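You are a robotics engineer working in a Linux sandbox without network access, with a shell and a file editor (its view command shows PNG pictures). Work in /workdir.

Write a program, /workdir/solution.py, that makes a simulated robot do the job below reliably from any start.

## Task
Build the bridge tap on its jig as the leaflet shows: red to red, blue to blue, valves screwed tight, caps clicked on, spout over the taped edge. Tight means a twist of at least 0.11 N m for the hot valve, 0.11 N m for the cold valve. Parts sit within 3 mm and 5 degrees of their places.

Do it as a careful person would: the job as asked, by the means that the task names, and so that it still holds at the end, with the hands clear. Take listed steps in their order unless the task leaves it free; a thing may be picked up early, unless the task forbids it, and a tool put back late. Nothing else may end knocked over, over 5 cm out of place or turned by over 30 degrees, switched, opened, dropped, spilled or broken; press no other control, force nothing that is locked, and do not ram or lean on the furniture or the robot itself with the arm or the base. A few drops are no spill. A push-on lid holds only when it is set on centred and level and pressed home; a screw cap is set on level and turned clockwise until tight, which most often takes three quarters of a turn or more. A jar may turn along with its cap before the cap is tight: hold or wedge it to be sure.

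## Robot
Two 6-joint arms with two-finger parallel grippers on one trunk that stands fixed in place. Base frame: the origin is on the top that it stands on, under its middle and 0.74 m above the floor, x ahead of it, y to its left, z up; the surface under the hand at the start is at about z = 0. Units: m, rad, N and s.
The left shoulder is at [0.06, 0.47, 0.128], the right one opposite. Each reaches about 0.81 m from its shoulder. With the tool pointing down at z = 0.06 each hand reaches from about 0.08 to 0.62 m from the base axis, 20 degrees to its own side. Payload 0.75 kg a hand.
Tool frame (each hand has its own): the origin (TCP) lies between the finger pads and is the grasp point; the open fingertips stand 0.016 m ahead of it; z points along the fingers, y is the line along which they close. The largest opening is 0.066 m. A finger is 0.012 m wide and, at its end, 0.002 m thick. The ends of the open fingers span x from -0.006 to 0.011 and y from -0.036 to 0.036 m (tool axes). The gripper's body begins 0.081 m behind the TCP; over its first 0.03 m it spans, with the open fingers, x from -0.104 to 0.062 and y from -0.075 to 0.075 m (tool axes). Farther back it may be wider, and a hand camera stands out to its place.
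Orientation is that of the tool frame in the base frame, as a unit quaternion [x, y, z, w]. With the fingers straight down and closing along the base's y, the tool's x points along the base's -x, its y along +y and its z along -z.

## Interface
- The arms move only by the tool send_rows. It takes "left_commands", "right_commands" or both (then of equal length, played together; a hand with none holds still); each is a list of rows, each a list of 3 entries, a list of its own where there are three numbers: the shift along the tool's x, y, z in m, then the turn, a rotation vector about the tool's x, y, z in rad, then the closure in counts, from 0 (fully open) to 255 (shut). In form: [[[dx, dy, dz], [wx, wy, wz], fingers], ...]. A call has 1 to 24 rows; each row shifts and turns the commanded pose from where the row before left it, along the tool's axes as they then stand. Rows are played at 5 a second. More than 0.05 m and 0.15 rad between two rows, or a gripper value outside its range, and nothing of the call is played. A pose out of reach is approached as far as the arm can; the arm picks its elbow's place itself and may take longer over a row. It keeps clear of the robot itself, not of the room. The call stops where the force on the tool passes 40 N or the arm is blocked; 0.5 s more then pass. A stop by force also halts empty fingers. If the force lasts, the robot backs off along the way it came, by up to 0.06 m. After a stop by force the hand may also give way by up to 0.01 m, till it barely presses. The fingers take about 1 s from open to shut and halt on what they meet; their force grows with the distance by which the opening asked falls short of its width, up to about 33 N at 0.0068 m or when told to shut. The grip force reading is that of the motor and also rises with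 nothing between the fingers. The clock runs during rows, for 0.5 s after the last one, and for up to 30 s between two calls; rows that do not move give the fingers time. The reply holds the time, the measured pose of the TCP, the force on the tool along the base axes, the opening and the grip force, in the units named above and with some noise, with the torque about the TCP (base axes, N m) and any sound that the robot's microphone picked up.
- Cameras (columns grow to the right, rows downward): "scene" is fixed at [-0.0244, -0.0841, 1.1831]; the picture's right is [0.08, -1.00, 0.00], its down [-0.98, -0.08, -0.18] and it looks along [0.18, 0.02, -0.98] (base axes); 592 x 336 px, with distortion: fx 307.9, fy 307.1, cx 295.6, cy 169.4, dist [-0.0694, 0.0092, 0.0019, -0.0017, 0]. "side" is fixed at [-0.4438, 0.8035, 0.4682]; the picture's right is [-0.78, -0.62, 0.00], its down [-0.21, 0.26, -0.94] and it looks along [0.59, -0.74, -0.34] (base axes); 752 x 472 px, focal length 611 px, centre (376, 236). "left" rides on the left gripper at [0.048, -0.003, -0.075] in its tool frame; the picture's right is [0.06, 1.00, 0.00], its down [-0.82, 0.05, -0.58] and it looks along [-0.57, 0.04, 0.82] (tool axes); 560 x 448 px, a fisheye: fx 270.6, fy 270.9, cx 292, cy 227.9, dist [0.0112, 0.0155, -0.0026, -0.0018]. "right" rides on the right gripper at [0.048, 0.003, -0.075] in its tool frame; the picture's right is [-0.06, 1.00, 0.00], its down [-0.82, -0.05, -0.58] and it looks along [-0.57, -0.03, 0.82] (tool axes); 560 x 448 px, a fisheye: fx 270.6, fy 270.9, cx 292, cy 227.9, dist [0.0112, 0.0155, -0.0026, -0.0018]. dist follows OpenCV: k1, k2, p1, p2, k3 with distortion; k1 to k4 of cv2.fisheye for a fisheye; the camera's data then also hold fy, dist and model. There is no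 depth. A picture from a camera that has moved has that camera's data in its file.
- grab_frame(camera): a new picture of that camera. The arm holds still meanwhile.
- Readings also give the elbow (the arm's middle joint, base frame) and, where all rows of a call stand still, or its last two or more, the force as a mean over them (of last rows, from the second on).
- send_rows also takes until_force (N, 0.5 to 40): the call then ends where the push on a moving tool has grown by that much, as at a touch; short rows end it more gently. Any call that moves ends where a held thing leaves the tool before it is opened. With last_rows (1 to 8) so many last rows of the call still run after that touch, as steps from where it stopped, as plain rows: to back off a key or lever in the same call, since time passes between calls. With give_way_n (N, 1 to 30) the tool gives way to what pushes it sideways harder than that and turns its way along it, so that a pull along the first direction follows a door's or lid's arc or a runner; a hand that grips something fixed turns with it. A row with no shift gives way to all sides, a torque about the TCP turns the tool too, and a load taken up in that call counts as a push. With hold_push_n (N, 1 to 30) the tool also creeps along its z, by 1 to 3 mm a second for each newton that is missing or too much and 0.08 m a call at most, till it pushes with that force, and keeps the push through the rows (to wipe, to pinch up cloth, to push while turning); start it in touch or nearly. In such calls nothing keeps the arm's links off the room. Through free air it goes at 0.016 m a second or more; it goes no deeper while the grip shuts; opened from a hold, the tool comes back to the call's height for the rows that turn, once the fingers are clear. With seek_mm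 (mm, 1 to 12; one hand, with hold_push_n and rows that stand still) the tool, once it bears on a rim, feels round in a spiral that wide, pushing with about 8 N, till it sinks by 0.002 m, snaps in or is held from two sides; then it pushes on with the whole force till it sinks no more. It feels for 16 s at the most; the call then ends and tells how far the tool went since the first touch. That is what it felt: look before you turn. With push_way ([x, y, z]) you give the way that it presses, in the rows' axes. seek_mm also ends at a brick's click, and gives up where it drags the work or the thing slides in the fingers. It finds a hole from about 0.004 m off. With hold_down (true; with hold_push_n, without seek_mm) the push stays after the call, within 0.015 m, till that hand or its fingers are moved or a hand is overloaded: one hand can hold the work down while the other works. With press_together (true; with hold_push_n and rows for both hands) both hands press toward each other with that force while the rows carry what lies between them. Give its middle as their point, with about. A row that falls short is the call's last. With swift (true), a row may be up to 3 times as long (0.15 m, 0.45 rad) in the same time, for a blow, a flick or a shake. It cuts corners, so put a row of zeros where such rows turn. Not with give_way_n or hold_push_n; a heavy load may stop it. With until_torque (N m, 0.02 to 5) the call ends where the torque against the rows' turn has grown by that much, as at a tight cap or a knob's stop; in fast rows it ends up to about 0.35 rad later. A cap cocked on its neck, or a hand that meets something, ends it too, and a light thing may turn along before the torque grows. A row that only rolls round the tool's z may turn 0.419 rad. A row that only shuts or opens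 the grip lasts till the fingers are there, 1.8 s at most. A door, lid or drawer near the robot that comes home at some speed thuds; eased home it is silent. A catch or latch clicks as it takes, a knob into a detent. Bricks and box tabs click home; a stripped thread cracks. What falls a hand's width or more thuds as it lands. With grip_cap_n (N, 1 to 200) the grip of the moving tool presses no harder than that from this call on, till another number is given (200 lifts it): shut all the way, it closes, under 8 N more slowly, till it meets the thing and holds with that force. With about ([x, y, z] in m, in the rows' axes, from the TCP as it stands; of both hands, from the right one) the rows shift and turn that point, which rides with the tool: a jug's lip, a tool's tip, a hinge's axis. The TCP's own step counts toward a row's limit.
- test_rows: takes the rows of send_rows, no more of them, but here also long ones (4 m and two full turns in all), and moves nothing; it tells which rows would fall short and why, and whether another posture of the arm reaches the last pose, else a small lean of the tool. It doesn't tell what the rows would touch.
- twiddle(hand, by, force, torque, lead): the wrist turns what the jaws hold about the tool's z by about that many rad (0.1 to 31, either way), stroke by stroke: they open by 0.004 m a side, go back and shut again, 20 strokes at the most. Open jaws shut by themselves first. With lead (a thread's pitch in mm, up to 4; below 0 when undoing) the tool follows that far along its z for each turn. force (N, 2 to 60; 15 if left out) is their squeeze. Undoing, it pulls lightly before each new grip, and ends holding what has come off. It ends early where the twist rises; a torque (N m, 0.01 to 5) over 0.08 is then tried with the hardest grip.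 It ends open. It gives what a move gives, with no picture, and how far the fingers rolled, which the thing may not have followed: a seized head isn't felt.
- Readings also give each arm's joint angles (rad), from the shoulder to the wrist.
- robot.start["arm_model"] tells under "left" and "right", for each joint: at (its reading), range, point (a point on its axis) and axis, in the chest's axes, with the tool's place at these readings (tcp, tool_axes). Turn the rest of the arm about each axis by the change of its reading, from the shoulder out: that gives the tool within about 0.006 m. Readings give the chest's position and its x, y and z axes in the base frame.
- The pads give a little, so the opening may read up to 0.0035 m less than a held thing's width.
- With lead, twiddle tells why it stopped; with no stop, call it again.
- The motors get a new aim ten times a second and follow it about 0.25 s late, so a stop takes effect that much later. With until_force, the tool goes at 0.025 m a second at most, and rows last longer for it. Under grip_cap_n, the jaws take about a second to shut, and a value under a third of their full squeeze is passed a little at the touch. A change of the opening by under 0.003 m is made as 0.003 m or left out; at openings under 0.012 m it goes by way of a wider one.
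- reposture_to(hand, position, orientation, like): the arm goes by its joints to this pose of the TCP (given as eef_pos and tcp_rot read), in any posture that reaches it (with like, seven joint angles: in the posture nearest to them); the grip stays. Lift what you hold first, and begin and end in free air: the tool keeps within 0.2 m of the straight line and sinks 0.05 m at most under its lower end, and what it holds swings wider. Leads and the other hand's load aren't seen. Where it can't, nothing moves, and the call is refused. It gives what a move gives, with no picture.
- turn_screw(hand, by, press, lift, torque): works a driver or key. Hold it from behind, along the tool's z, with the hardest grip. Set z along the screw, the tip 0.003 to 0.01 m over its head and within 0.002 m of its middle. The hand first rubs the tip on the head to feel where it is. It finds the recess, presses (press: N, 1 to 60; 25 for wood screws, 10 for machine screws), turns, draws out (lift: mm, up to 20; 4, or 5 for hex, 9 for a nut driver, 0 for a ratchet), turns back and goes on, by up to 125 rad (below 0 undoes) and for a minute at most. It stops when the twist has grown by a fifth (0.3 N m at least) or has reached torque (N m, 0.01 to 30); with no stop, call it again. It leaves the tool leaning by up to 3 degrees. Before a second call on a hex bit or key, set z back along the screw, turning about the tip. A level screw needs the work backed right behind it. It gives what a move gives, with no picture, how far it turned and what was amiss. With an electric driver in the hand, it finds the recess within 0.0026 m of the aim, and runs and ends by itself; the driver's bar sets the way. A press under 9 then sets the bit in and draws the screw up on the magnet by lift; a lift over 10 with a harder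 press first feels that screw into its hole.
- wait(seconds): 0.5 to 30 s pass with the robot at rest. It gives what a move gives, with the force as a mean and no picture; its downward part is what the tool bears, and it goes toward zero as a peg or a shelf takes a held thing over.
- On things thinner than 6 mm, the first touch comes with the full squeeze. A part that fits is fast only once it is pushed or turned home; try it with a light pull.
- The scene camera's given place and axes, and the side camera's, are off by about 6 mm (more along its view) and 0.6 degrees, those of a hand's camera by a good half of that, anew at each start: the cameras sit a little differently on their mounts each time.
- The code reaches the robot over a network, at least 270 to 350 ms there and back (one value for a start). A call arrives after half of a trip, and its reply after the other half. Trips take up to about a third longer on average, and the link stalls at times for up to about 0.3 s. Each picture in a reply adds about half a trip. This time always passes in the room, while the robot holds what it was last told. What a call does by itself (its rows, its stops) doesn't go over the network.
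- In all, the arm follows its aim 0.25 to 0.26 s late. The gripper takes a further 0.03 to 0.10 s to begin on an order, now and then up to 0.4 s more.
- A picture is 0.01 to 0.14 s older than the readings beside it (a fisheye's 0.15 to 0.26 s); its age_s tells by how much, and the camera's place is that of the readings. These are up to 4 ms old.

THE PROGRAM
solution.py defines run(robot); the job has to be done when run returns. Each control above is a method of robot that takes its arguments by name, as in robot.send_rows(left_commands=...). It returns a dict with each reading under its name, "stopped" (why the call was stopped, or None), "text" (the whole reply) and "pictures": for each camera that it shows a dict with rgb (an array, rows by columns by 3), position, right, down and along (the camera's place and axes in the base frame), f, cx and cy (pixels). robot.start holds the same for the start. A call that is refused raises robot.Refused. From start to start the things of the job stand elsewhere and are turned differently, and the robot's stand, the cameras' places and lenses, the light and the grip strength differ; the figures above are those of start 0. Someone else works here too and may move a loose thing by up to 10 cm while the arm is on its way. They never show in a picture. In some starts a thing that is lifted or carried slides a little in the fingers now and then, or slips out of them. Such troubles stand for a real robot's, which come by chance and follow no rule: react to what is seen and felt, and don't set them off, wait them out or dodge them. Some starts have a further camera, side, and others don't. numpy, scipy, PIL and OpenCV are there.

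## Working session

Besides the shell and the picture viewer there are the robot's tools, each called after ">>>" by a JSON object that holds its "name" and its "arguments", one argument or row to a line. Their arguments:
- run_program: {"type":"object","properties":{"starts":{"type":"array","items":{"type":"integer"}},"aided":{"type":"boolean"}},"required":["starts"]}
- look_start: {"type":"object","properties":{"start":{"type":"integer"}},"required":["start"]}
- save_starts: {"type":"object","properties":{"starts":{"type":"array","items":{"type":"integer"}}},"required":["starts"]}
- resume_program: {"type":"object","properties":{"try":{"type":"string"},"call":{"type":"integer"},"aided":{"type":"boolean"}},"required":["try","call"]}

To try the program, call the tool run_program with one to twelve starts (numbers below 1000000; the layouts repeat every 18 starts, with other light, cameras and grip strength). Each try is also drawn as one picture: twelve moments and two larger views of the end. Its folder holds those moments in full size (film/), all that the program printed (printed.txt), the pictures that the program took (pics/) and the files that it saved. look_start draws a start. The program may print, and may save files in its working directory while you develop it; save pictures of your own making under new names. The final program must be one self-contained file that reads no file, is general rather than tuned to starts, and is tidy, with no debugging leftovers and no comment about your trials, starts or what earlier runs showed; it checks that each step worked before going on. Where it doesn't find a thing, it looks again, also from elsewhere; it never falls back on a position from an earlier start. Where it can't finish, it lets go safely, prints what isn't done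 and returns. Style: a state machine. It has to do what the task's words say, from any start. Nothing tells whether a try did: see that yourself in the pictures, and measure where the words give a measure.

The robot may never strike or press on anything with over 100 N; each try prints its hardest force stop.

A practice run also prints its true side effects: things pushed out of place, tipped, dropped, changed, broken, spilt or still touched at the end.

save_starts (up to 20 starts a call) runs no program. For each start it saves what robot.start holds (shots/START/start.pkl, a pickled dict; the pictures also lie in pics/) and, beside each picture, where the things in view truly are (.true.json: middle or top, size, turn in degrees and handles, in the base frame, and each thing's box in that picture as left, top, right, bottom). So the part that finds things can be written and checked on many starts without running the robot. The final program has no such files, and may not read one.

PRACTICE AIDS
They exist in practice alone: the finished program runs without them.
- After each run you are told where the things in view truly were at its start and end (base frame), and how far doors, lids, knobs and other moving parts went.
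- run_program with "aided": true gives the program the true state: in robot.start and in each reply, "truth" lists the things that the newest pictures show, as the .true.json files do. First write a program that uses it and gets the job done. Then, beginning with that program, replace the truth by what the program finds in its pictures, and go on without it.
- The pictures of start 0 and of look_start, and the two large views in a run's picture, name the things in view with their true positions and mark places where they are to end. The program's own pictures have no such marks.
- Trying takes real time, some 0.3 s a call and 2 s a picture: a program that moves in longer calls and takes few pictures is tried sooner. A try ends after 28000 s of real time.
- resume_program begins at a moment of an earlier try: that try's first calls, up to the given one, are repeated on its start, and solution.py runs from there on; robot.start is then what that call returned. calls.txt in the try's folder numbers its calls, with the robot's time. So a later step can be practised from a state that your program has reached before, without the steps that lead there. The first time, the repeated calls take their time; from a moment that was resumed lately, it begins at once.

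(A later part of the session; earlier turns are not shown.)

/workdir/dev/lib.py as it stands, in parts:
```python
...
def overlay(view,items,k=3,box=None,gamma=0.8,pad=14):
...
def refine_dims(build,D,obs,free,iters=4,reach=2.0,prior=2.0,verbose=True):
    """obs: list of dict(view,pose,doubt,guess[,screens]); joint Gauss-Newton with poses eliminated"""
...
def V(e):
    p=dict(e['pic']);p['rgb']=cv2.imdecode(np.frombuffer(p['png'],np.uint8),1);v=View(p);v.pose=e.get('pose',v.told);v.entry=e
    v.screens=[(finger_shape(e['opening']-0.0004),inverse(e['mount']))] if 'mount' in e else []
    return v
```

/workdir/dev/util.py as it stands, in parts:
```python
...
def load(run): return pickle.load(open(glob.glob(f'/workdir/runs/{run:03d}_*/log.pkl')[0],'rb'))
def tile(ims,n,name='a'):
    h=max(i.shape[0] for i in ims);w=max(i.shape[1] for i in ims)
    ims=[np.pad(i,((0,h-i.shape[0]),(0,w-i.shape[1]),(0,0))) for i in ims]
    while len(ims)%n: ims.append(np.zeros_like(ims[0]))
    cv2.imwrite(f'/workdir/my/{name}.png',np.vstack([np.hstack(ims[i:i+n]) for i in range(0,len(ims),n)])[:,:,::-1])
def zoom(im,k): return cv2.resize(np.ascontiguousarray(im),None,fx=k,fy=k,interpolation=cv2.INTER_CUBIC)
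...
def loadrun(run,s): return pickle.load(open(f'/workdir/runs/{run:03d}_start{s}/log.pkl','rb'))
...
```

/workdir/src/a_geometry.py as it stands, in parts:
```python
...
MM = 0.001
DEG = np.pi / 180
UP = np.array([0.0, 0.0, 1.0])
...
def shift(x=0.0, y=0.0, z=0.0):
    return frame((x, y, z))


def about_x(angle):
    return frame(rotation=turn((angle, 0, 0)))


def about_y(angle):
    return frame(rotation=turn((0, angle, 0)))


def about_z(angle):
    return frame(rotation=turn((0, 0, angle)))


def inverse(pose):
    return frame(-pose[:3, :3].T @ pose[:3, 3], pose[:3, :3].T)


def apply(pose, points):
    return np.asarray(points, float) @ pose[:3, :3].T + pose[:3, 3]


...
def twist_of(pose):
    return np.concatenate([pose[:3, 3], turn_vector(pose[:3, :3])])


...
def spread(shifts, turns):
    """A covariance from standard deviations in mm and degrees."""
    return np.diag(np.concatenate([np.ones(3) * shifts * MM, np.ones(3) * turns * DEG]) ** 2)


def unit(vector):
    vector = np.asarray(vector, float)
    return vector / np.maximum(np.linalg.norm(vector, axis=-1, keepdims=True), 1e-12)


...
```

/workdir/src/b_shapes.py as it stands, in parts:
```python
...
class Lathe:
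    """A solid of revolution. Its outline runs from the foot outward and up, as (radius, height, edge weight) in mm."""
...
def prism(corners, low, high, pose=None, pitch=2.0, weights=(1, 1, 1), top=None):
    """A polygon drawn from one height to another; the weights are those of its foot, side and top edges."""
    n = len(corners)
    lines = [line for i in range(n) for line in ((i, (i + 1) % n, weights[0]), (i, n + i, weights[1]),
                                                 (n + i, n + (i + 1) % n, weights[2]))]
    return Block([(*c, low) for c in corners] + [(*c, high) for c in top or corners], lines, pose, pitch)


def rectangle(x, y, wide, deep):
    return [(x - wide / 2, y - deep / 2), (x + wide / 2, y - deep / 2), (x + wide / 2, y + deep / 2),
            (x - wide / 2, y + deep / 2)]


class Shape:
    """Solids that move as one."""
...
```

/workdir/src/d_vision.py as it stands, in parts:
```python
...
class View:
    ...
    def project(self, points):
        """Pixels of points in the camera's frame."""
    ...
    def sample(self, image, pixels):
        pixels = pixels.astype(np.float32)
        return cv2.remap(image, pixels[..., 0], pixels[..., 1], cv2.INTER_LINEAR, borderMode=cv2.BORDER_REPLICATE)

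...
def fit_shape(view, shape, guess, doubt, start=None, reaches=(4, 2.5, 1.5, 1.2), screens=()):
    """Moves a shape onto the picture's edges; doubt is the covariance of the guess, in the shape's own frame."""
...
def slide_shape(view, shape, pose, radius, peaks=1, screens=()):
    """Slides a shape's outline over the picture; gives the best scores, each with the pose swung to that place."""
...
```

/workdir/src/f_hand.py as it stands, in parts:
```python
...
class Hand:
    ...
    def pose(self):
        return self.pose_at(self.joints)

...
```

>>> {"name": "run_program", "arguments": {
  "starts": [0,3,6,12,13,17],
  "aided": true
}}

```text
start 0: the program ran to its end; ended at 271 s after 103 calls; force stops 0; side effects: none; picture: runs/008_start0/film.png
truly, at the start (base frame, m): tap body middle [0.386, 0.35, 0.061], turned -87.0 degrees; base flange middle [0.139, 0.264, 0.008], turned 154.0 degrees; valve shroud middle [0.065, 0.078, 0.012], turned 46.0 degrees; cross handle middle [0.169, -0.023, 0.008], turned 148.0 degrees; base flange middle [0.144, 0.162, 0.008], turned -130.0 degrees; valve shroud middle [0.416, 0.004, 0.012], turned -153.0 degrees; cross handle middle [0.035, -0.281, 0.008], turned -93.0 degrees; bearing ring middle [0.082, 0.352, 0.005], turned -122.0 degrees; swan-neck spout middle [0.23, -0.311, 0.116], turned -97.0 degrees; hot valve middle [0.408, -0.157, 0.01], turned 30.0 degrees; red index cap middle [0.455, -0.379, 0.007], turned -109.0 degrees; cold valve middle [0.181, 0.065, 0.01], turned -98.0 degrees; blue index cap middle [0.427, 0.063, 0.007], turned -105.0 degrees; parts board middle [0.255, -0.259, 0.025], turned -97.0 degrees; leaflet middle [0.601, 0.118, 0.133], turned -88.0 degrees
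truly, at the end (base frame, m): tap body middle [0.386, 0.35, 0.061], turned -87.0 degrees; base flange middle [0.139, 0.264, 0.008], turned 154.0 degrees; valve shroud middle [0.065, 0.078, 0.012], turned 46.0 degrees; cross handle middle [0.169, -0.023, 0.008], turned 148.0 degrees; base flange middle [0.144, 0.162, 0.008], turned -130.0 degrees; valve shroud middle [0.416, 0.004, 0.012], turned -153.0 degrees; cross handle middle [0.035, -0.281, 0.008], turned -93.0 degrees; bearing ring middle [0.082, 0.352, 0.005], turned -122.0 degrees; swan-neck spout middle [0.23, -0.311, 0.116], turned -97.0 degrees; hot valve middle [0.408, -0.157, 0.01], turned 30.0 degrees; red index cap middle [0.455, -0.379, 0.007], turned -109.0 degrees; cold valve middle [0.181, 0.065, 0.01], turned -98.0 degrees; blue index cap middle [0.427, 0.063, 0.007], turned -105.0 degrees; parts board middle [0.255, -0.259, 0.025], turned -97.0 degrees
left 8 [ -1.35  -4.73   6.87 -17.73 -24.16  -5.58   3.15  -1.52   1.41   7.63  -2.86  -4.8    0.11   0.01  -0.23  -1.49   0.18   0.02] [296.9   52.12   0.  ] 0.40013669490757264
right 8 [  7.54   3.37   0.8  -43.17  10.49  15.88  -0.98  -0.44  -1.01  -6.07   1.01  -0.04   0.3    0.66  -0.86  -2.08  -6.58   0.12] [290.63  48.03   0.  ] -0.43893907292490353
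time 92.6 38

start 3: the program ran to its end; ended at 258 s after 97 calls; force stops 0; side effects: none; picture: runs/008_start3/film.png
truly, at the start (base frame, m): tap body middle [0.163, 0.297, 0.061], turned 8.0 degrees; base flange middle [0.433, 0.072, 0.008], turned 41.0 degrees; valve shroud middle [0.293, 0.459, 0.012], turned 138.0 degrees; cross handle middle [0.245, -0.148, 0.008], turned 45.0 degrees; base flange middle [0.35, 0.369, 0.008], turned 18.0 degrees; valve shroud middle [0.091, 0.229, 0.012], turned 157.0 degrees; cross handle middle [0.059, -0.149, 0.008], turned 20.0 degrees; bearing ring middle [0.131, -0.007, 0.005], turned 8.0 degrees; swan-neck spout middle [0.36, -0.239, 0.116], turned -88.0 degrees; hot valve middle [0.119, 0.016, 0.011], turned 110.0 degrees; red index cap middle [0.175, -0.056, 0.007], turned -157.0 degrees; cold valve middle [0.565, -0.22, 0.01], turned 95.0 degrees; blue index cap middle [0.252, -0.306, 0.007], turned 144.0 degrees; parts board middle [0.376, -0.183, 0.025], turned -87.0 degrees; leaflet middle [0.599, 0.083, 0.133], turned -88.0 degrees
truly, at the end (base frame, m): tap body middle [0.163, 0.297, 0.061], turned 8.0 degrees; base flange middle [0.433, 0.072, 0.008], turned 41.0 degrees; valve shroud middle [0.293, 0.459, 0.012], turned 138.0 degrees; cross handle middle [0.245, -0.148, 0.008], turned 45.0 degrees; base flange middle [0.35, 0.369, 0.008], turned 18.0 degrees; valve shroud middle [0.091, 0.229, 0.012], turned 157.0 degrees; cross handle middle [0.059, -0.149, 0.008], turned 20.0 degrees; bearing ring middle [0.131, -0.007, 0.005], turned 8.0 degrees; swan-neck spout middle [0.36, -0.239, 0.116], turned -88.0 degrees; hot valve middle [0.119, 0.016, 0.011], turned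 110.0 degrees; red index cap middle [0.175, -0.056, 0.007], turned -157.0 degrees; cold valve middle [0.565, -0.22, 0.01], turned 95.0 degrees; blue index cap middle [0.252, -0.306, 0.007], turned 144.0 degrees
left 8 [ -0.71   0.87   6.98 -29.73  13.92  43.81  -0.48   1.36  -7.87  -6.31   4.15   4.28   0.14  -0.1   -0.4   -0.08  -5.13   0.01] [288.23 103.55   0.  ] 0.45214394534196023
the right arm finds no free way
right 7 [ 20.02   2.45  -3.65 -55.1    5.93  42.96  -1.12  -0.69  -3.67  -0.77  -3.92  -0.46  -0.6    2.39  -0.36  -0.07   1.39   0.31] [287.77 100.     0.  ] 0.2549609443717998
time 93.4 38

start 6: the program ran to its end; ended at 269 s after 104 calls; force stops 0; side effects: none; picture: runs/008_start6/film.png
truly, at the start (base frame, m): tap body middle [0.29, 0.417, 0.061], turned 169.0 degrees; base flange middle [0.402, 0.248, 0.008], turned 144.0 degrees; valve shroud middle [0.229, 0.303, 0.012], turned 107.0 degrees; cross handle middle [0.166, -0.157, 0.008], turned 166.0 degrees; base flange middle [0.429, 0.084, 0.008], turned 83.0 degrees; valve shroud middle [0.169, 0.009, 0.012], turned 103.0 degrees; cross handle middle [0.375, -0.409, 0.008], turned -106.0 degrees; bearing ring middle [0.17, -0.06, 0.005], turned -23.0 degrees; swan-neck spout middle [0.382, -0.299, 0.116], turned -92.0 degrees; hot valve middle [0.417, -0.011, 0.01], turned 169.0 degrees; red index cap middle [0.152, -0.313, 0.007], turned -133.0 degrees; cold valve middle [0.27, -0.327, 0.01], turned 64.0 degrees; blue index cap middle [0.164, 0.111, 0.007], turned 140.0 degrees; parts board middle [0.402, -0.244, 0.025], turned -92.0 degrees; leaflet middle [0.604, -0.015, 0.133], turned -91.0 degrees
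truly, at the end (base frame, m): tap body middle [0.29, 0.417, 0.061], turned 169.0 degrees; base flange middle [0.402, 0.248, 0.008], turned 144.0 degrees; valve shroud middle [0.229, 0.303, 0.012], turned 107.0 degrees; cross handle middle [0.166, -0.157, 0.008], turned 166.0 degrees; base flange middle [0.429, 0.084, 0.008], turned 83.0 degrees; valve shroud middle [0.169, 0.009, 0.012], turned 103.0 degrees; cross handle middle [0.375, -0.409, 0.008], turned -106.0 degrees; bearing ring middle [0.17, -0.06, 0.005], turned -23.0 degrees; swan-neck spout middle [0.382, -0.299, 0.116], turned -92.0 degrees; hot valve middle [0.417, -0.011, 0.01], turned 169.0 degrees; red index cap middle [0.152, -0.313, 0.007], turned -133.0 degrees; cold valve middle [0.27, -0.327, 0.01], turned 64.0 degrees; blue index cap middle [0.164, 0.111, 0.007], turned 140.0 degrees; parts board middle [0.402, -0.244, 0.025], turned -92.0 degrees
left 8 [  0.1   -3.75  -2.33  28.13  24.63 -25.88   1.77  -0.85  -2.76  -3.31   4.89   5.83  -0.09   0.11  -1.48  -3.35  -0.05  -0.  ] [282.11  47.22   0.  ] -0.45692592785372915
right 8 [  2.2   -2.93  -2.83  -9.37  32.5  -37.34  -2.17   1.85  -0.21  -5.49  -0.09   1.9   -0.32   0.12  -1.55   2.27   1.76   0.03] [284.95  48.38   0.  ] -0.11177334146568176
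time 93.6 38

start 12: the program ran to its end; ended at 245 s after 101 calls; force stops 0; side effects: none; picture: runs/008_start12/film.png
truly, at the start (base frame, m): tap body middle [0.49, 0.089, 0.061], turned -83.0 degrees; base flange middle [0.137, 0.164, 0.008], turned -68.0 degrees; valve shroud middle [0.202, -0.094, 0.012], turned -16.0 degrees; cross handle middle [0.214, -0.413, 0.008], turned -97.0 degrees; base flange middle [0.335, 0.305, 0.008], turned -103.0 degrees; valve shroud middle [0.148, -0.011, 0.012], turned -102.0 degrees; cross handle middle [0.01, -0.168, 0.008], turned 36.0 degrees; bearing ring middle [0.305, 0.234, 0.005], turned 148.0 degrees; swan-neck spout middle [0.476, -0.374, 0.116], turned -61.0 degrees; hot valve middle [0.457, -0.129, 0.01], turned 103.0 degrees; red index cap middle [0.228, -0.244, 0.007], turned 127.0 degrees; cold valve middle [0.307, -0.206, 0.01], turned -36.0 degrees; blue index cap middle [0.168, -0.248, 0.007], turned -18.0 degrees; parts board middle [0.465, -0.317, 0.025], turned -61.0 degrees
truly, at the end (base frame, m): tap body middle [0.49, 0.089, 0.061], turned -83.0 degrees; base flange middle [0.137, 0.164, 0.008], turned -68.0 degrees; valve shroud middle [0.202, -0.094, 0.012], turned -16.0 degrees; cross handle middle [0.214, -0.413, 0.008], turned -97.0 degrees; base flange middle [0.335, 0.305, 0.008], turned -103.0 degrees; valve shroud middle [0.148, -0.011, 0.012], turned -102.0 degrees; cross handle middle [0.01, -0.168, 0.008], turned 36.0 degrees; bearing ring middle [0.305, 0.234, 0.005], turned 148.0 degrees; swan-neck spout middle [0.476, -0.374, 0.116], turned -61.0 degrees; hot valve middle [0.457, -0.129, 0.01], turned 103.0 degrees; red index cap middle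 [0.228, -0.244, 0.007], turned 127.0 degrees; cold valve middle [0.307, -0.206, 0.01], turned -36.0 degrees; blue index cap middle [0.168, -0.248, 0.007], turned -18.0 degrees; parts board middle [0.465, -0.317, 0.025], turned -61.0 degrees
left 8 [  1.2   -3.49   0.36 -28.26  -8.84 -15.    -1.1   -2.05  -1.38  -5.28   3.72   5.65  -0.08  -0.01  -1.75  -1.59   1.31  -0.02] [346.66   2.93   0.  ] 0.39657624644515915
right 8 [-17.47  -3.54  -2.61  56.69 -11.42  25.68   2.09   4.81   1.94   2.86   3.83   4.24   0.89  -0.72  -0.77   1.8   -0.04  -0.27] [342.91   2.18   0.  ] 0.06296333157745292
time 84.7 37

start 13: the program ran to its end; ended at 255 s after 101 calls; force stops 0; side effects: none; picture: runs/008_start13/film.png
truly, at the start (base frame, m): tap body middle [0.387, 0.279, 0.061], turned 125.0 degrees; base flange middle [0.143, 0.351, 0.008], turned -33.0 degrees; valve shroud middle [0.226, 0.271, 0.012], turned -51.0 degrees; cross handle middle [0.44, -0.075, 0.008], turned 74.0 degrees; base flange middle [0.07, 0.126, 0.008], turned 133.0 degrees; valve shroud middle [0.173, 0.037, 0.012], turned 64.0 degrees; cross handle middle [0.222, -0.285, 0.008], turned 17.0 degrees; bearing ring middle [0.484, 0.038, 0.005], turned 153.0 degrees; swan-neck spout middle [0.487, -0.355, 0.116], turned -76.0 degrees; hot valve middle [0.505, -0.131, 0.01], turned -91.0 degrees; red index cap middle [0.244, -0.176, 0.007], turned 49.0 degrees; cold valve middle [0.176, -0.206, 0.01], turned 8.0 degrees; blue index cap middle [0.253, -0.074, 0.007], turned -48.0 degrees; parts board middle [0.491, -0.297, 0.025], turned -75.0 degrees; leaflet middle [0.635, 0.172, 0.133], turned -94.0 degrees
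truly, at the end (base frame, m): tap body middle [0.387, 0.279, 0.061], turned 125.0 degrees; base flange middle [0.143, 0.351, 0.008], turned -33.0 degrees; valve shroud middle [0.226, 0.271, 0.012], turned -51.0 degrees; cross handle middle [0.44, -0.075, 0.008], turned 74.0 degrees; base flange middle [0.07, 0.126, 0.008], turned 133.0 degrees; valve shroud middle [0.173, 0.037, 0.012], turned 64.0 degrees; cross handle middle [0.222, -0.285, 0.008], turned 17.0 degrees; bearing ring middle [0.484, 0.038, 0.005], turned 153.0 degrees; swan-neck spout middle [0.487, -0.355, 0.116], turned -76.0 degrees; hot valve middle [0.505, -0.131, 0.01], turned -91.0 degrees; red index cap middle [0.244, -0.176, 0.007], turned 49.0 degrees; cold valve middle [0.176, -0.206, 0.01], turned 8.0 degrees; blue index cap middle [0.253, -0.074, 0.007], turned -48.0 degrees; parts board middle [0.491, -0.297, 0.025], turned -75.0 degrees
left 8 [-0.43  0.45  1.69 11.08  1.73 11.6  -0.18 -5.76 -1.27  0.14  1.87 -0.4  -0.07  0.15 -0.37 -1.44 -1.96  0.01] [337.87  -2.65   0.  ] -0.16767453258243087
right 8 [  5.94  -0.26   0.93  -6.19 -22.72 -20.11  -2.66   1.59  -1.38  -1.75   1.58   3.73  -0.56  -0.71  -0.46   0.33  -2.07   0.09] [342.24   0.38   0.  ] 0.29143426866790834
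time 91.5 37

start 17: the program ran to its end; ended at 263 s after 100 calls; force stops 0; side effects: none; picture: runs/008_start17/film.png
truly, at the start (base frame, m): tap body middle [0.508, 0.344, 0.061], turned 10.0 degrees; base flange middle [0.347, 0.258, 0.008], turned 122.0 degrees; valve shroud middle [0.232, 0.075, 0.012], turned 16.0 degrees; cross handle middle [0.198, -0.174, 0.008], turned -6.0 degrees; base flange middle [0.237, 0.171, 0.008], turned -124.0 degrees; valve shroud middle [0.162, 0.116, 0.012], turned -120.0 degrees; cross handle middle [0.125, -0.342, 0.008], turned 114.0 degrees; bearing ring middle [0.447, 0.082, 0.005], turned -54.0 degrees; swan-neck spout middle [0.458, -0.351, 0.116], turned -124.0 degrees; hot valve middle [0.009, -0.117, 0.01], turned 28.0 degrees; red index cap middle [0.454, -0.101, 0.007], turned 140.0 degrees; cold valve middle [0.204, -0.04, 0.01], turned -42.0 degrees; blue index cap middle [0.351, -0.196, 0.007], turned 157.0 degrees; parts board middle [0.503, -0.315, 0.025], turned -124.0 degrees; leaflet middle [0.638, 0.054, 0.133], turned -92.0 degrees
truly, at the end (base frame, m): tap body middle [0.508, 0.344, 0.061], turned 10.0 degrees; base flange middle [0.347, 0.258, 0.008], turned 122.0 degrees; valve shroud middle [0.232, 0.075, 0.012], turned 16.0 degrees; cross handle middle [0.198, -0.174, 0.008], turned -6.0 degrees; base flange middle [0.237, 0.171, 0.008], turned -124.0 degrees; valve shroud middle [0.162, 0.116, 0.012], turned -120.0 degrees; cross handle middle [0.125, -0.342, 0.008], turned 114.0 degrees; bearing ring middle [0.447, 0.082, 0.005], turned -54.0 degrees; swan-neck spout middle [0.458, -0.351, 0.116], turned -124.0 degrees; hot valve middle [0.009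, -0.117, 0.01], turned 28.0 degrees; red index cap middle [0.454, -0.101, 0.007], turned 140.0 degrees; cold valve middle [0.204, -0.04, 0.01], turned -42.0 degrees; blue index cap middle [0.351, -0.196, 0.007], turned 157.0 degrees; parts board middle [0.503, -0.315, 0.025], turned -124.0 degrees
left 8 [ -0.66   0.62  -2.34  35.4  -34.21  -0.13  -1.98   3.11   1.22  -7.41  -0.59   0.57  -0.01   0.1   -1.05  -0.19  -2.33   0.01] [343.15  -5.2    0.  ] -0.4411979893733099
right 8 [  4.9    1.67  -7.65 -32.96   3.56  24.31   1.79  -0.38   9.37   1.37   0.44  -0.24  -0.28  -0.64  -0.95  -1.42  -0.38   0.08] [344.45  -3.86   0.  ] -0.32357418728098586
time 92.2 38
```

```bash
cd /workdir/dev; cat > t6.py <<'E'
from lib import *
import sys
def crops(run,s,tag,name):
    d=loadrun(run,s);t=[t for t in d['truth'] if t['name']==name][0];out=[]
    for e in d['log']:
        if e.get('tag')==tag:
            v=V(e);u=v.project(apply(inverse(v.pose),t['centre'])).astype(int)
            x,y=np.clip(u[0],150,410),np.clip(u[1],120,328);out.append(zoom(v.rgb[y-120:y+120,x-150:x+150],1.5))
    return out
B=crops(8,13,'body','tap body');S=crops(8,6,'spout','swan-neck spout')
tile([B[i] for i in (0,2,4,8)]+[S[i] for i in (0,1,2,3,5,10,11,12)],4)
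E
python3 t6.py
```

```text
(no output)
```

View /workdir/my/a.png

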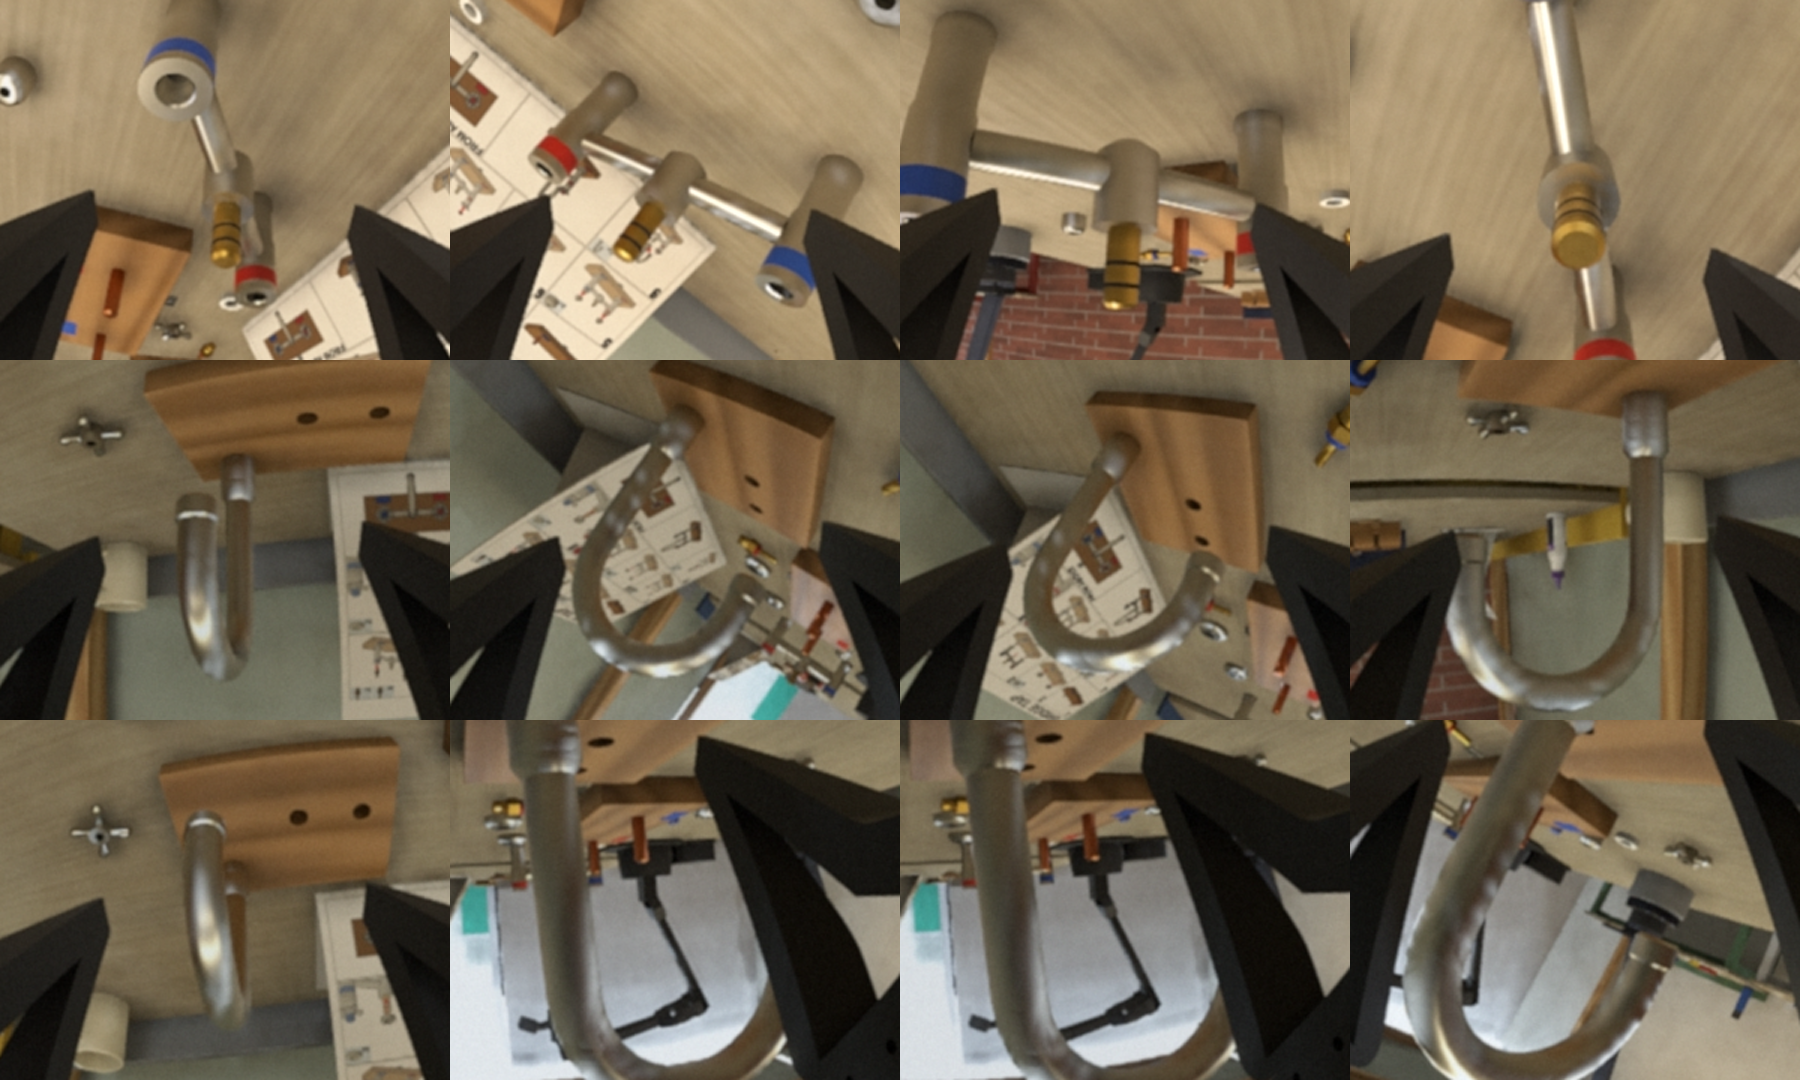

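```bash
cd /workdir/dev; cat > t7.py <<'E'
from lib import *
import sys
def body(D):
    r0,h0,h1,r1,b0,b1,H,rh,rt,zt,rhub,z0,z1,rs,o1,o2,HS=D
    s=[Lathe([(0,0,0),(r0,0,0.6),(r0,h0,0),(r1,h1,0),(r1,b0,1.5),(r1,b1,1.5),(r1,H,0.6),(rh,H,1.5),(rh,H-20,0),(0,H-20,0)],shift(y=y),pitch=3,side=0.6) for y in (0.09,-0.09)]
    s+=[Lathe([(0,12,0),(rt,12,0),(rt,76,0),(0,76,0)],shift(z=zt*MM)@about_x(a),pitch=4,side=0.6) for a in (np.pi/2,-np.pi/2)]
    s+=[Lathe([(0,z0,0),(rhub,z0,0.5),(rhub,z1,0.5),(rs,z1,1),(rs,o1,1),(rs,o2,1),(rs,HS-1.5,0),(rs-1.5,HS,1),(0,HS,0)])]
    return Shape(s)
def spout(D):
    rs,h0,h1,rt,ht,R,lo,ro,l2=D
    s=[Lathe([(0,0,0),(rs,0,0.7),(rs,h0,0.5),(rt,h1,0.3),(rt,ht,0),(0,ht,0)],pitch=3)]
    n=10;half=R*np.tan(np.pi/n/2)
    for k in range(n):
        a=(k+0.5)*np.pi/n
        s.append(Lathe([(0,-half,0),(rt,-half,0),(rt,half,0),(0,half,0)],shift(R*MM,0,ht*MM)@about_y(a)@shift(x=-R*MM*0.996),pitch=4))
    s.append(Lathe([(0,-lo,0),(ro,-lo,0.7),(ro,-l2,0.5),(rt,-l2,0),(rt,0,0),(0,0,0)],shift(2*R*MM,0,ht*MM),pitch=3))
    return Shape(s)
def board(D):
    a,b,h,x1,y1,x2,y2,r=D
    return Shape([prism(rectangle(0,0,a,b),1,h,pitch=6,weights=(0.4,0.2,0.6))]+[Lathe([(r+0.01,h,0),(r,h+0.05,3),(0,h+0.05,0)],shift(x*MM,y*MM)) for x,y in ((x1,y1),(x2,y2))])
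which=sys.argv[1];obs=[]
b,D,tag,name={'body':(body,[14.5,40,50,16,92,103,108,8.5,9,72,15,55,92,8,106,114,122],'body','tap body'),'spout':(spout,[14,32,40,10,127,55,28,11.5,14],'spout','swan-neck spout'),'board':(board,[190,140,18,-20,-30,-65,-30,7],'spout','parts board')}[which]
S=b(D)
for s in (0,3,6,12,13,17):
    d=loadrun(8,s);t=[t for t in d['truth'] if t['name']==name][0];F=shift(*t['centre'][:2])@about_z(t['yaw']*DEG)
    W={'body':F@about_z(np.pi/2),'spout':F@shift(0,0.058,0.019)@about_z(-np.pi/2)@about_y(3*DEG),'board':F}[which]
    db={'body':spread([2,2,0.5],[0.2,0.2,1]),'spout':spread([3,3,1.5],[1,1,2]),'board':spread([2,2,0.5],[.2,.2,1])}[which]
    for e in d['log']:
        if e.get('tag')==tag:
            v=V(e);g=inverse(v.pose)@W;h=slide_shape(v,S,g,8,1,v.screens)
            if not h: continue
            f=fit_shape(v,S,g,db,h[0][1],(6,4,3,2),v.screens);v._responses=None
            if f.count>80: obs.append(dict(view=v,pose=f.pose,guess=g,doubt=db,screens=v.screens,W=W,s=s,F=F))
D=refine_dims(b,D,obs,list(range(len(D))),iters=4,prior=4.0,reach=5)
D=refine_dims(b,D,obs,list(range(len(D))),iters=5,prior=4.0)
for s in (0,3,6,12,13,17):
    E=np.array([twist_of(inverse(o['W'])@o['view'].pose@o['pose']) for o in obs if o['s']==s])*[1e3,1e3,1e3,57,57,57];print(s,np.median(E,0),E.std(0),np.round([o['fit'].score for o in obs if o['s']==s],2))
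ims=[overlay(o['view'],[(b(D),o['pose'],o['screens'])],k=3) for o in obs[3::11][:4]];tile([zoom(i,500/max(i.shape)) for i in ims],4,which)
E
export OMP_NUM_THREADS=1 OPENBLAS_NUM_THREADS=1; python3 t7.py body > /tmp/1 & python3 t7.py spout; python3 t7.py board;wait; cat /tmp/1; python3 -c "
import cv2,numpy as np
from util import *
tile([cv2.imread(f'/workdir/my/{n}.png')[:,:,::-1] for n in ('body','spout','board')],1)"
```

```text
[14.45, 32.23, 40.61, 10.37, 127.63, 55.32, 28.17, 11.69, 14.36] score 0.611
[14.52, 32.78, 43.43, 10.43, 126.91, 55.34, 28.3, 11.73, 14.6] score 0.677
[14.61, 33.15, 43.81, 10.46, 126.49, 55.46, 28.43, 11.74, 14.78] score 0.692
 sd [0.03, 0.12, 0.11, 0.01, 0.13, 0.06, 0.1, 0.04, 0.11]
[14.59, 33.67, 43.71, 10.48, 126.71, 55.45, 28.48, 11.8, 14.68] score 0.697
[14.58, 34.9, 43.55, 10.48, 126.65, 55.45, 28.47, 11.8, 14.64] score 0.702
[14.58, 35.33, 43.52, 10.48, 126.65, 55.45, 28.48, 11.8, 14.65] score 0.703
 sd [0.03, 0.15, 0.12, 0.01, 0.14, 0.06, 0.11, 0.04, 0.12]
0 [ 0.045  2.055  0.526 -0.237 -0.224 -0.946] [1.32  0.967 0.839 0.193 0.126 0.15 ] [0.65 0.78 0.75 0.71 0.73 0.84 0.74 0.71 0.79 0.78 0.64 0.68 0.62 0.71]
3 [-0.462 -2.124  1.726 -0.404 -0.22   0.553] [1.118 1.382 0.929 0.285 0.137 0.245] [0.7  0.74 0.74 0.72 0.77 0.72 0.65 0.74 0.8  0.73 0.72 0.73 0.7  0.74]
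6 [ 2.13  -0.348  1.477 -0.34   0.028 -0.245] [1.616 1.427 1.    0.373 0.198 0.285] [0.59 0.63 0.69 0.72 0.67 0.53 0.6  0.73 0.71 0.62 0.66 0.71 0.68 0.65]
12 [-6.227 -0.333  1.782  0.063 -0.063 -0.167] [0.699 1.41  0.89  0.308 0.176 0.158] [0.74 0.73 0.73 0.72 0.71 0.73 0.78 0.69 0.71 0.68 0.74 0.68 0.66 0.72]
13 [-5.723 -1.919  1.348 -0.158 -0.048  0.647] [1.439 1.353 0.746 0.262 0.233 0.266] [0.74 0.73 0.72 0.7  0.66 0.69 0.53 0.68 0.68 0.72 0.67 0.67 0.66 0.57]
17 [-5.991  1.617  1.397 -0.253 -0.133 -0.195] [0.968 1.351 0.791 0.257 0.32  0.304] [0.62 0.8  0.73 0.75 0.73 0.71 0.77 0.69 0.69 0.76 0.71 0.69 0.7  0.69]
[14.95, 43.12, 49.72, 15.69, 89.62, 100.9, 106.44, 8.46, 8.52, 70.24, 15.13, 50.09, 88.98, 7.97, 104.15, 112.56, 121.1] score 0.381
[15.11, 39.4, 52.4, 15.68, 88.27, 98.28, 104.34, 8.47, 7.87, 68.86, 15.27, 48.14, 85.81, 7.99, 102.88, 111.55, 120.41] score 0.449
[15.17, 50.98, 50.91, 15.69, 88.14, 96.86, 103.48, 8.46, 7.62, 68.65, 15.31, 48.01, 85.53, 7.98, 102.87, 111.23, 120.42] score 0.460
 sd [0.03, 2.14, 2.02, 0.01, 0.07, 0.08, 0.07, 0.03, 0.02, 0.09, 0.02, 0.12, 0.08, 0.01, 0.09, 0.08, 0.08]
[15.27, 50.97, 50.91, 15.75, 88.28, 96.01, 103.16, 8.46, 7.61, 68.79, 15.37, 48.32, 85.46, 7.93, 103.36, 111.04, 120.32] score 0.476
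[15.52, 50.97, 50.91, 15.82, 88.2, 95.09, 102.31, 8.42, 7.54, 68.81, 15.4, 48.26, 85.34, 7.89, 103.41, 110.91, 120.01] score 0.521
[15.57, 50.97, 50.91, 15.83, 88.18, 95.07, 102.09, 8.38, 7.52, 68.77, 15.41, 48.22, 85.31, 7.89, 103.39, 110.88, 119.95] score 0.522
 sd [0.03, 4.0, 4.0, 0.02, 0.07, 0.07, 0.08, 0.04, 0.04, 0.1, 0.02, 0.14, 0.08, 0.02, 0.09, 0.09, 0.09]
0 [ 2.645 -2.525 -0.039 -0.023  0.037 -0.822] [0.455 1.251 0.295 0.114 0.038 0.299] [0.42 0.51 0.58 0.57 0.45 0.55 0.45 0.55 0.36 0.56 0.48]
3 [ 0.375  3.593 -0.387 -0.103  0.03   0.47 ] [0.393 0.727 0.425 0.095 0.041 0.386] [0.58 0.47 0.56 0.49 0.52 0.41 0.49 0.47]
6 [ 3.194 -3.911 -0.207  0.089  0.017 -0.065] [0.218 0.155 0.173 0.035 0.05  0.089] [0.6  0.57 0.59 0.56 0.52 0.55 0.56 0.62 0.58 0.54 0.51]
12 [ 2.446  2.623  0.085 -0.027  0.009 -0.209] [0.229 0.197 0.151 0.043 0.043 0.133] [0.56 0.61 0.61 0.55 0.56 0.57 0.6  0.59 0.53 0.54 0.56]
13 [-0.578 -0.156 -0.289 -0.007 -0.05   0.377] [0.22  0.239 0.186 0.049 0.049 0.082] [0.53 0.5  0.54 0.6  0.57 0.44 0.56 0.42 0.49 0.5  0.52]
17 [-5.316 -4.897  0.181 -0.084 -0.078 -0.366] [0.529 3.169 0.326 0.136 0.056 0.241] [0.56 0.64 0.6  0.48 0.54 0.54 0.51 0.54 0.25 0.3  0.32]Traceback (most recent call last):
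  File "/workdir/dev/t7.py", line 25, in <module>
    d=loadrun(8,s);t=[t for t in d['truth'] if t['name']==name][0];F=shift(*t['centre'][:2])@about_z(t['yaw']*DEG)
                     ~~~~~~~~~~~~~~~~~~~~~~~~~~~~~~~~~~~~~~~~~~^^^
IndexError: list index out of range
[ WARN:0@0.048] global loadsave.cpp:275 findDecoder imread_('/workdir/my/board.png'): can't open/read file: check file path/integrity
Traceback (most recent call last):
  File "<string>", line 4, in <module>
    tile([cv2.imread(f'/workdir/my/{n}.png')[:,:,::-1] for n in ('body','spout','board')],1)
          ~~~~~~~~~~~~~~~~~~~~~~~~~~~~~~~~~~^^^^^^^^^^
TypeError: 'NoneType' object is not subscriptable
```

View /workdir/my/a.png

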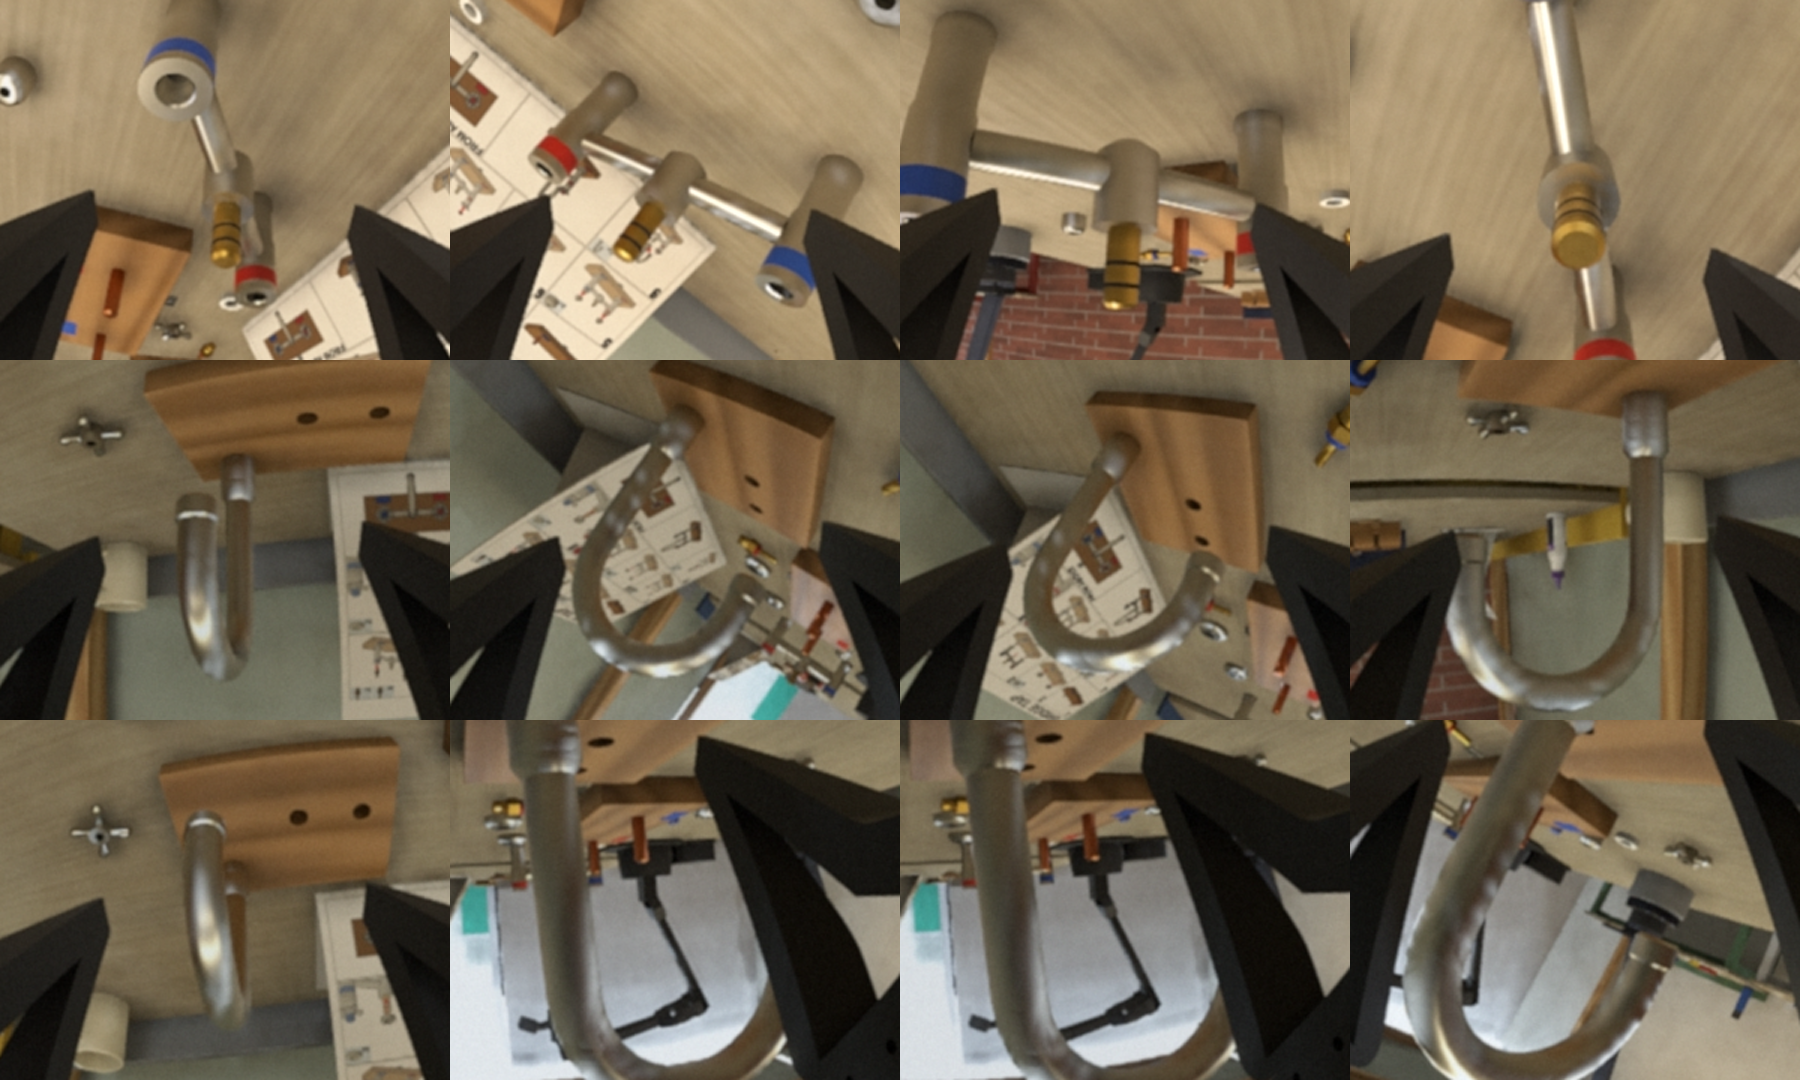

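```bash
cd /workdir/dev; cat > t8.py <<'E'
from lib import *
def flat(v,O,ex,ey,w,h,res):
    a,b=np.meshgrid((np.arange(w)-w/2)*res,(np.arange(h)-h/2)*res)
    P=np.array(O)+a[...,None]*np.array(ex)+b[...,None]*np.array(ey)
    im=v.sample(v.rgb,v.project(apply(inverse(v.pose),P)))
    for k in range(-40,41):
        x=int(round(w/2+k*0.01/res));y=int(round(h/2+k*0.01/res));c=(0,255,0) if k%5==0 else (0,120,255)
        if 0<=x<w: im[::(2 if k%5==0 else 6),x]=c
        if 0<=y<h: im[y,::(2 if k%5==0 else 6)]=c
    return im
if __name__=='__main__':
  ims=[]
  d=loadrun(8,13);t=[t for t in d['truth'] if t['name']=='tap body'][0];F=shift(*t['centre'][:2])@about_z(t['yaw']*DEG)
  E=[e for e in d['log'] if e.get('tag')=='body']
  E.sort(key=lambda e:-abs(unit(apply(inverse(F),e['pose'][:3,3])-[0,0,0.08])[1]))
  for e in E[:2]:
    print(apply(inverse(F),e['pose'][:3,3]));ims.append(flat(V(e),apply(F,(0,0,0.05)),F[:3,0],-UP,900,620,0.00026))
  for s in (6,3):
    d=loadrun(8,s);t=[t for t in d['truth'] if t['name']=='parts board'][0];F=shift(*t['centre'][:2])@about_z(t['yaw']*DEG)
    E=[e for e in d['log'] if e.get('tag')=='spout'];e=E[5]
    ims.append(flat(V(e),apply(F,(0,0,0.02)),F[:3,0],-F[:3,1],900,620,0.00028))
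  tile(ims,2)
E
python3 t8.py
```

```text
[ 0.079 -0.168  0.127]
[0.101 0.21  0.178]Traceback (most recent call last):
  File "/workdir/dev/t8.py", line 19, in <module>
    d=loadrun(8,s);t=[t for t in d['truth'] if t['name']=='parts board'][0];F=shift(*t['centre'][:2])@about_z(t['yaw']*DEG)
                     ~~~~~~~~~~~~~~~~~~~~~~~~~~~~~~~~~~~~~~~~~~~~~~~~~~~^^^
IndexError: list index out of range
```

View /workdir/my/a.png

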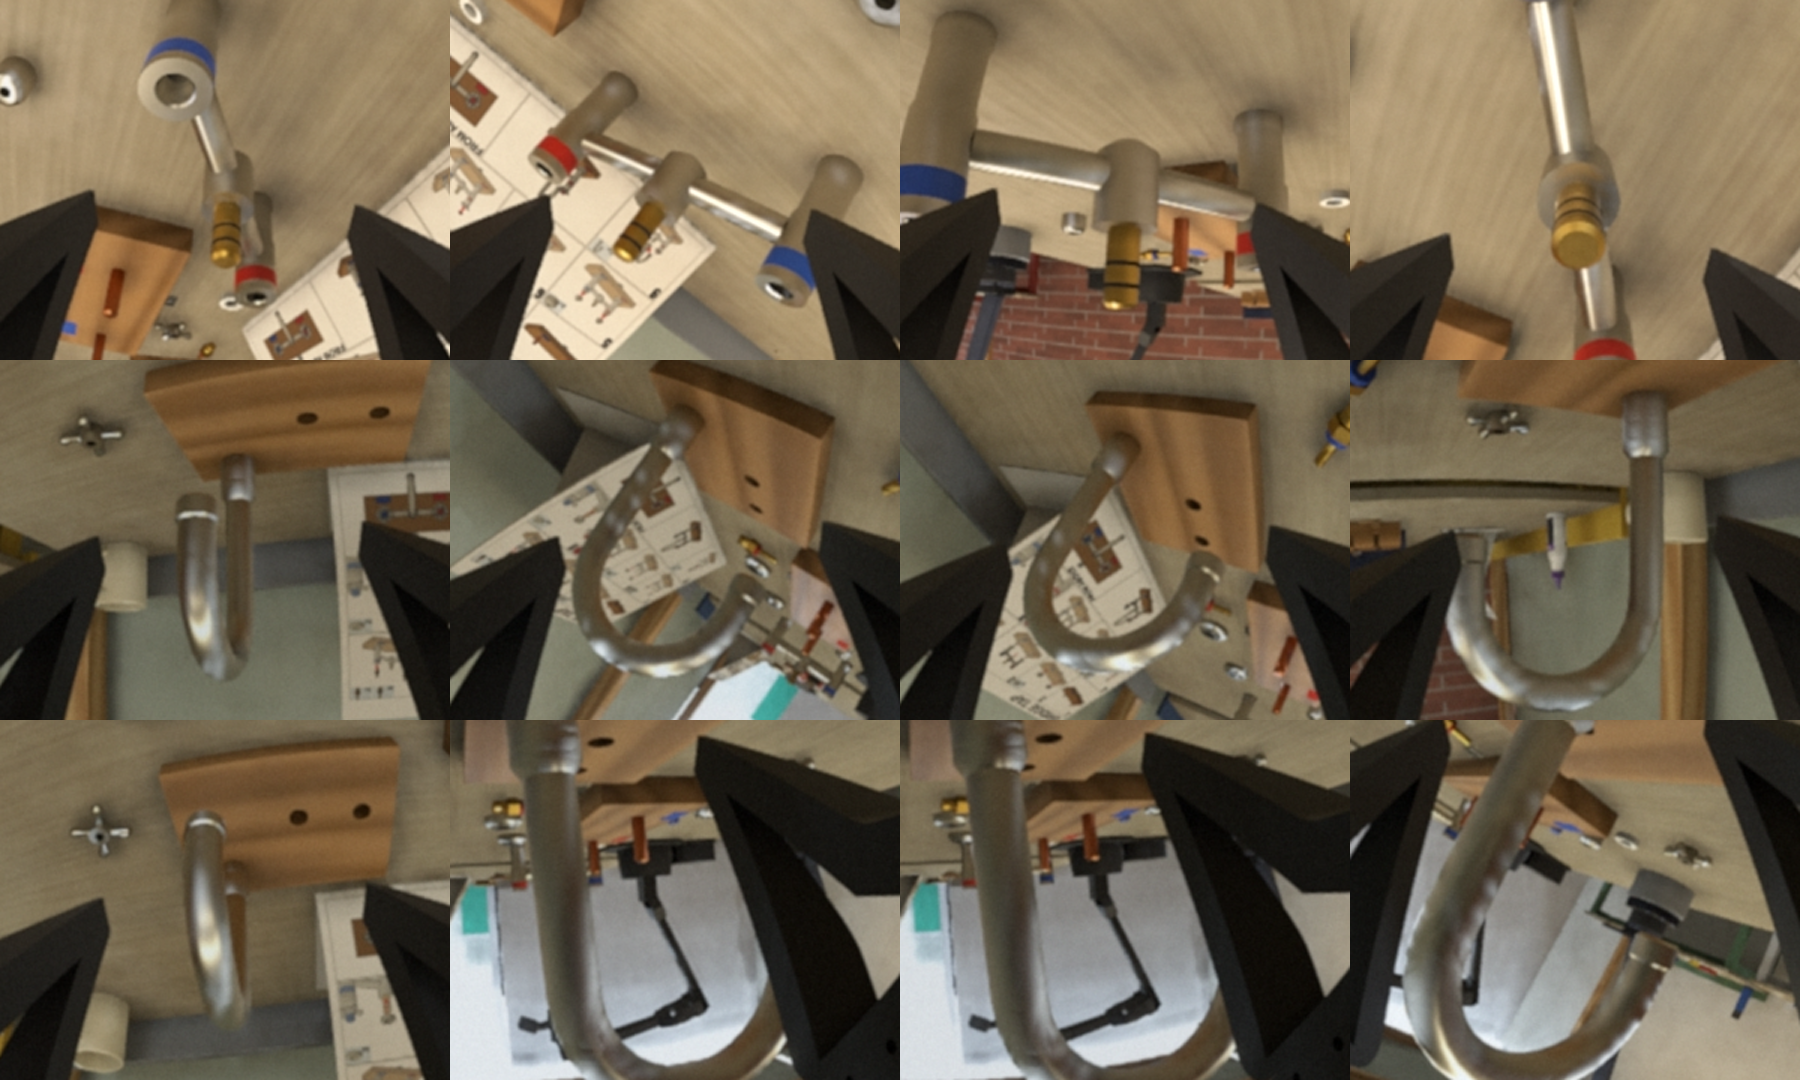

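```bash
cd /workdir/dev; cat >> lib.py <<'E'
import os,json
if os.path.exists('/workdir/my/a.png'): os.remove('/workdir/my/a.png')
def shot_truth(n):
    T={}
    for f in _g.glob(f'/workdir/shots/{n%18}/pics/*.true.json'):
        j=json.load(open(f))
        for t in (j if isinstance(j,list) else j['things']): T[(t['name'],tuple(t['centre']))]=t
    return list(T.values())
E
sed -i "s/t=\[t for t in d\['truth'\] if t\['name'\]=='parts board'\]/t=[t for t in shot_truth(s) if t['name']=='parts board']/" t8.py; sed -i "s/t=\[t for t in d\['truth'\] if/t=[t for t in shot_truth(s) if/" t7.py; python3 t8.py; python3 -c "
from util import *
print([t['name'] for t in loadrun(8,0)['truth']])"
```

```text
[ 0.079 -0.168  0.127]
[0.101 0.21  0.178]
['tap body', 'base flange', 'valve shroud', 'cross handle', 'base flange', 'valve shroud', 'cross handle', 'bearing ring', 'swan-neck spout', 'hot valve', 'red index cap', 'cold valve', 'blue index cap', 'parts board']
```

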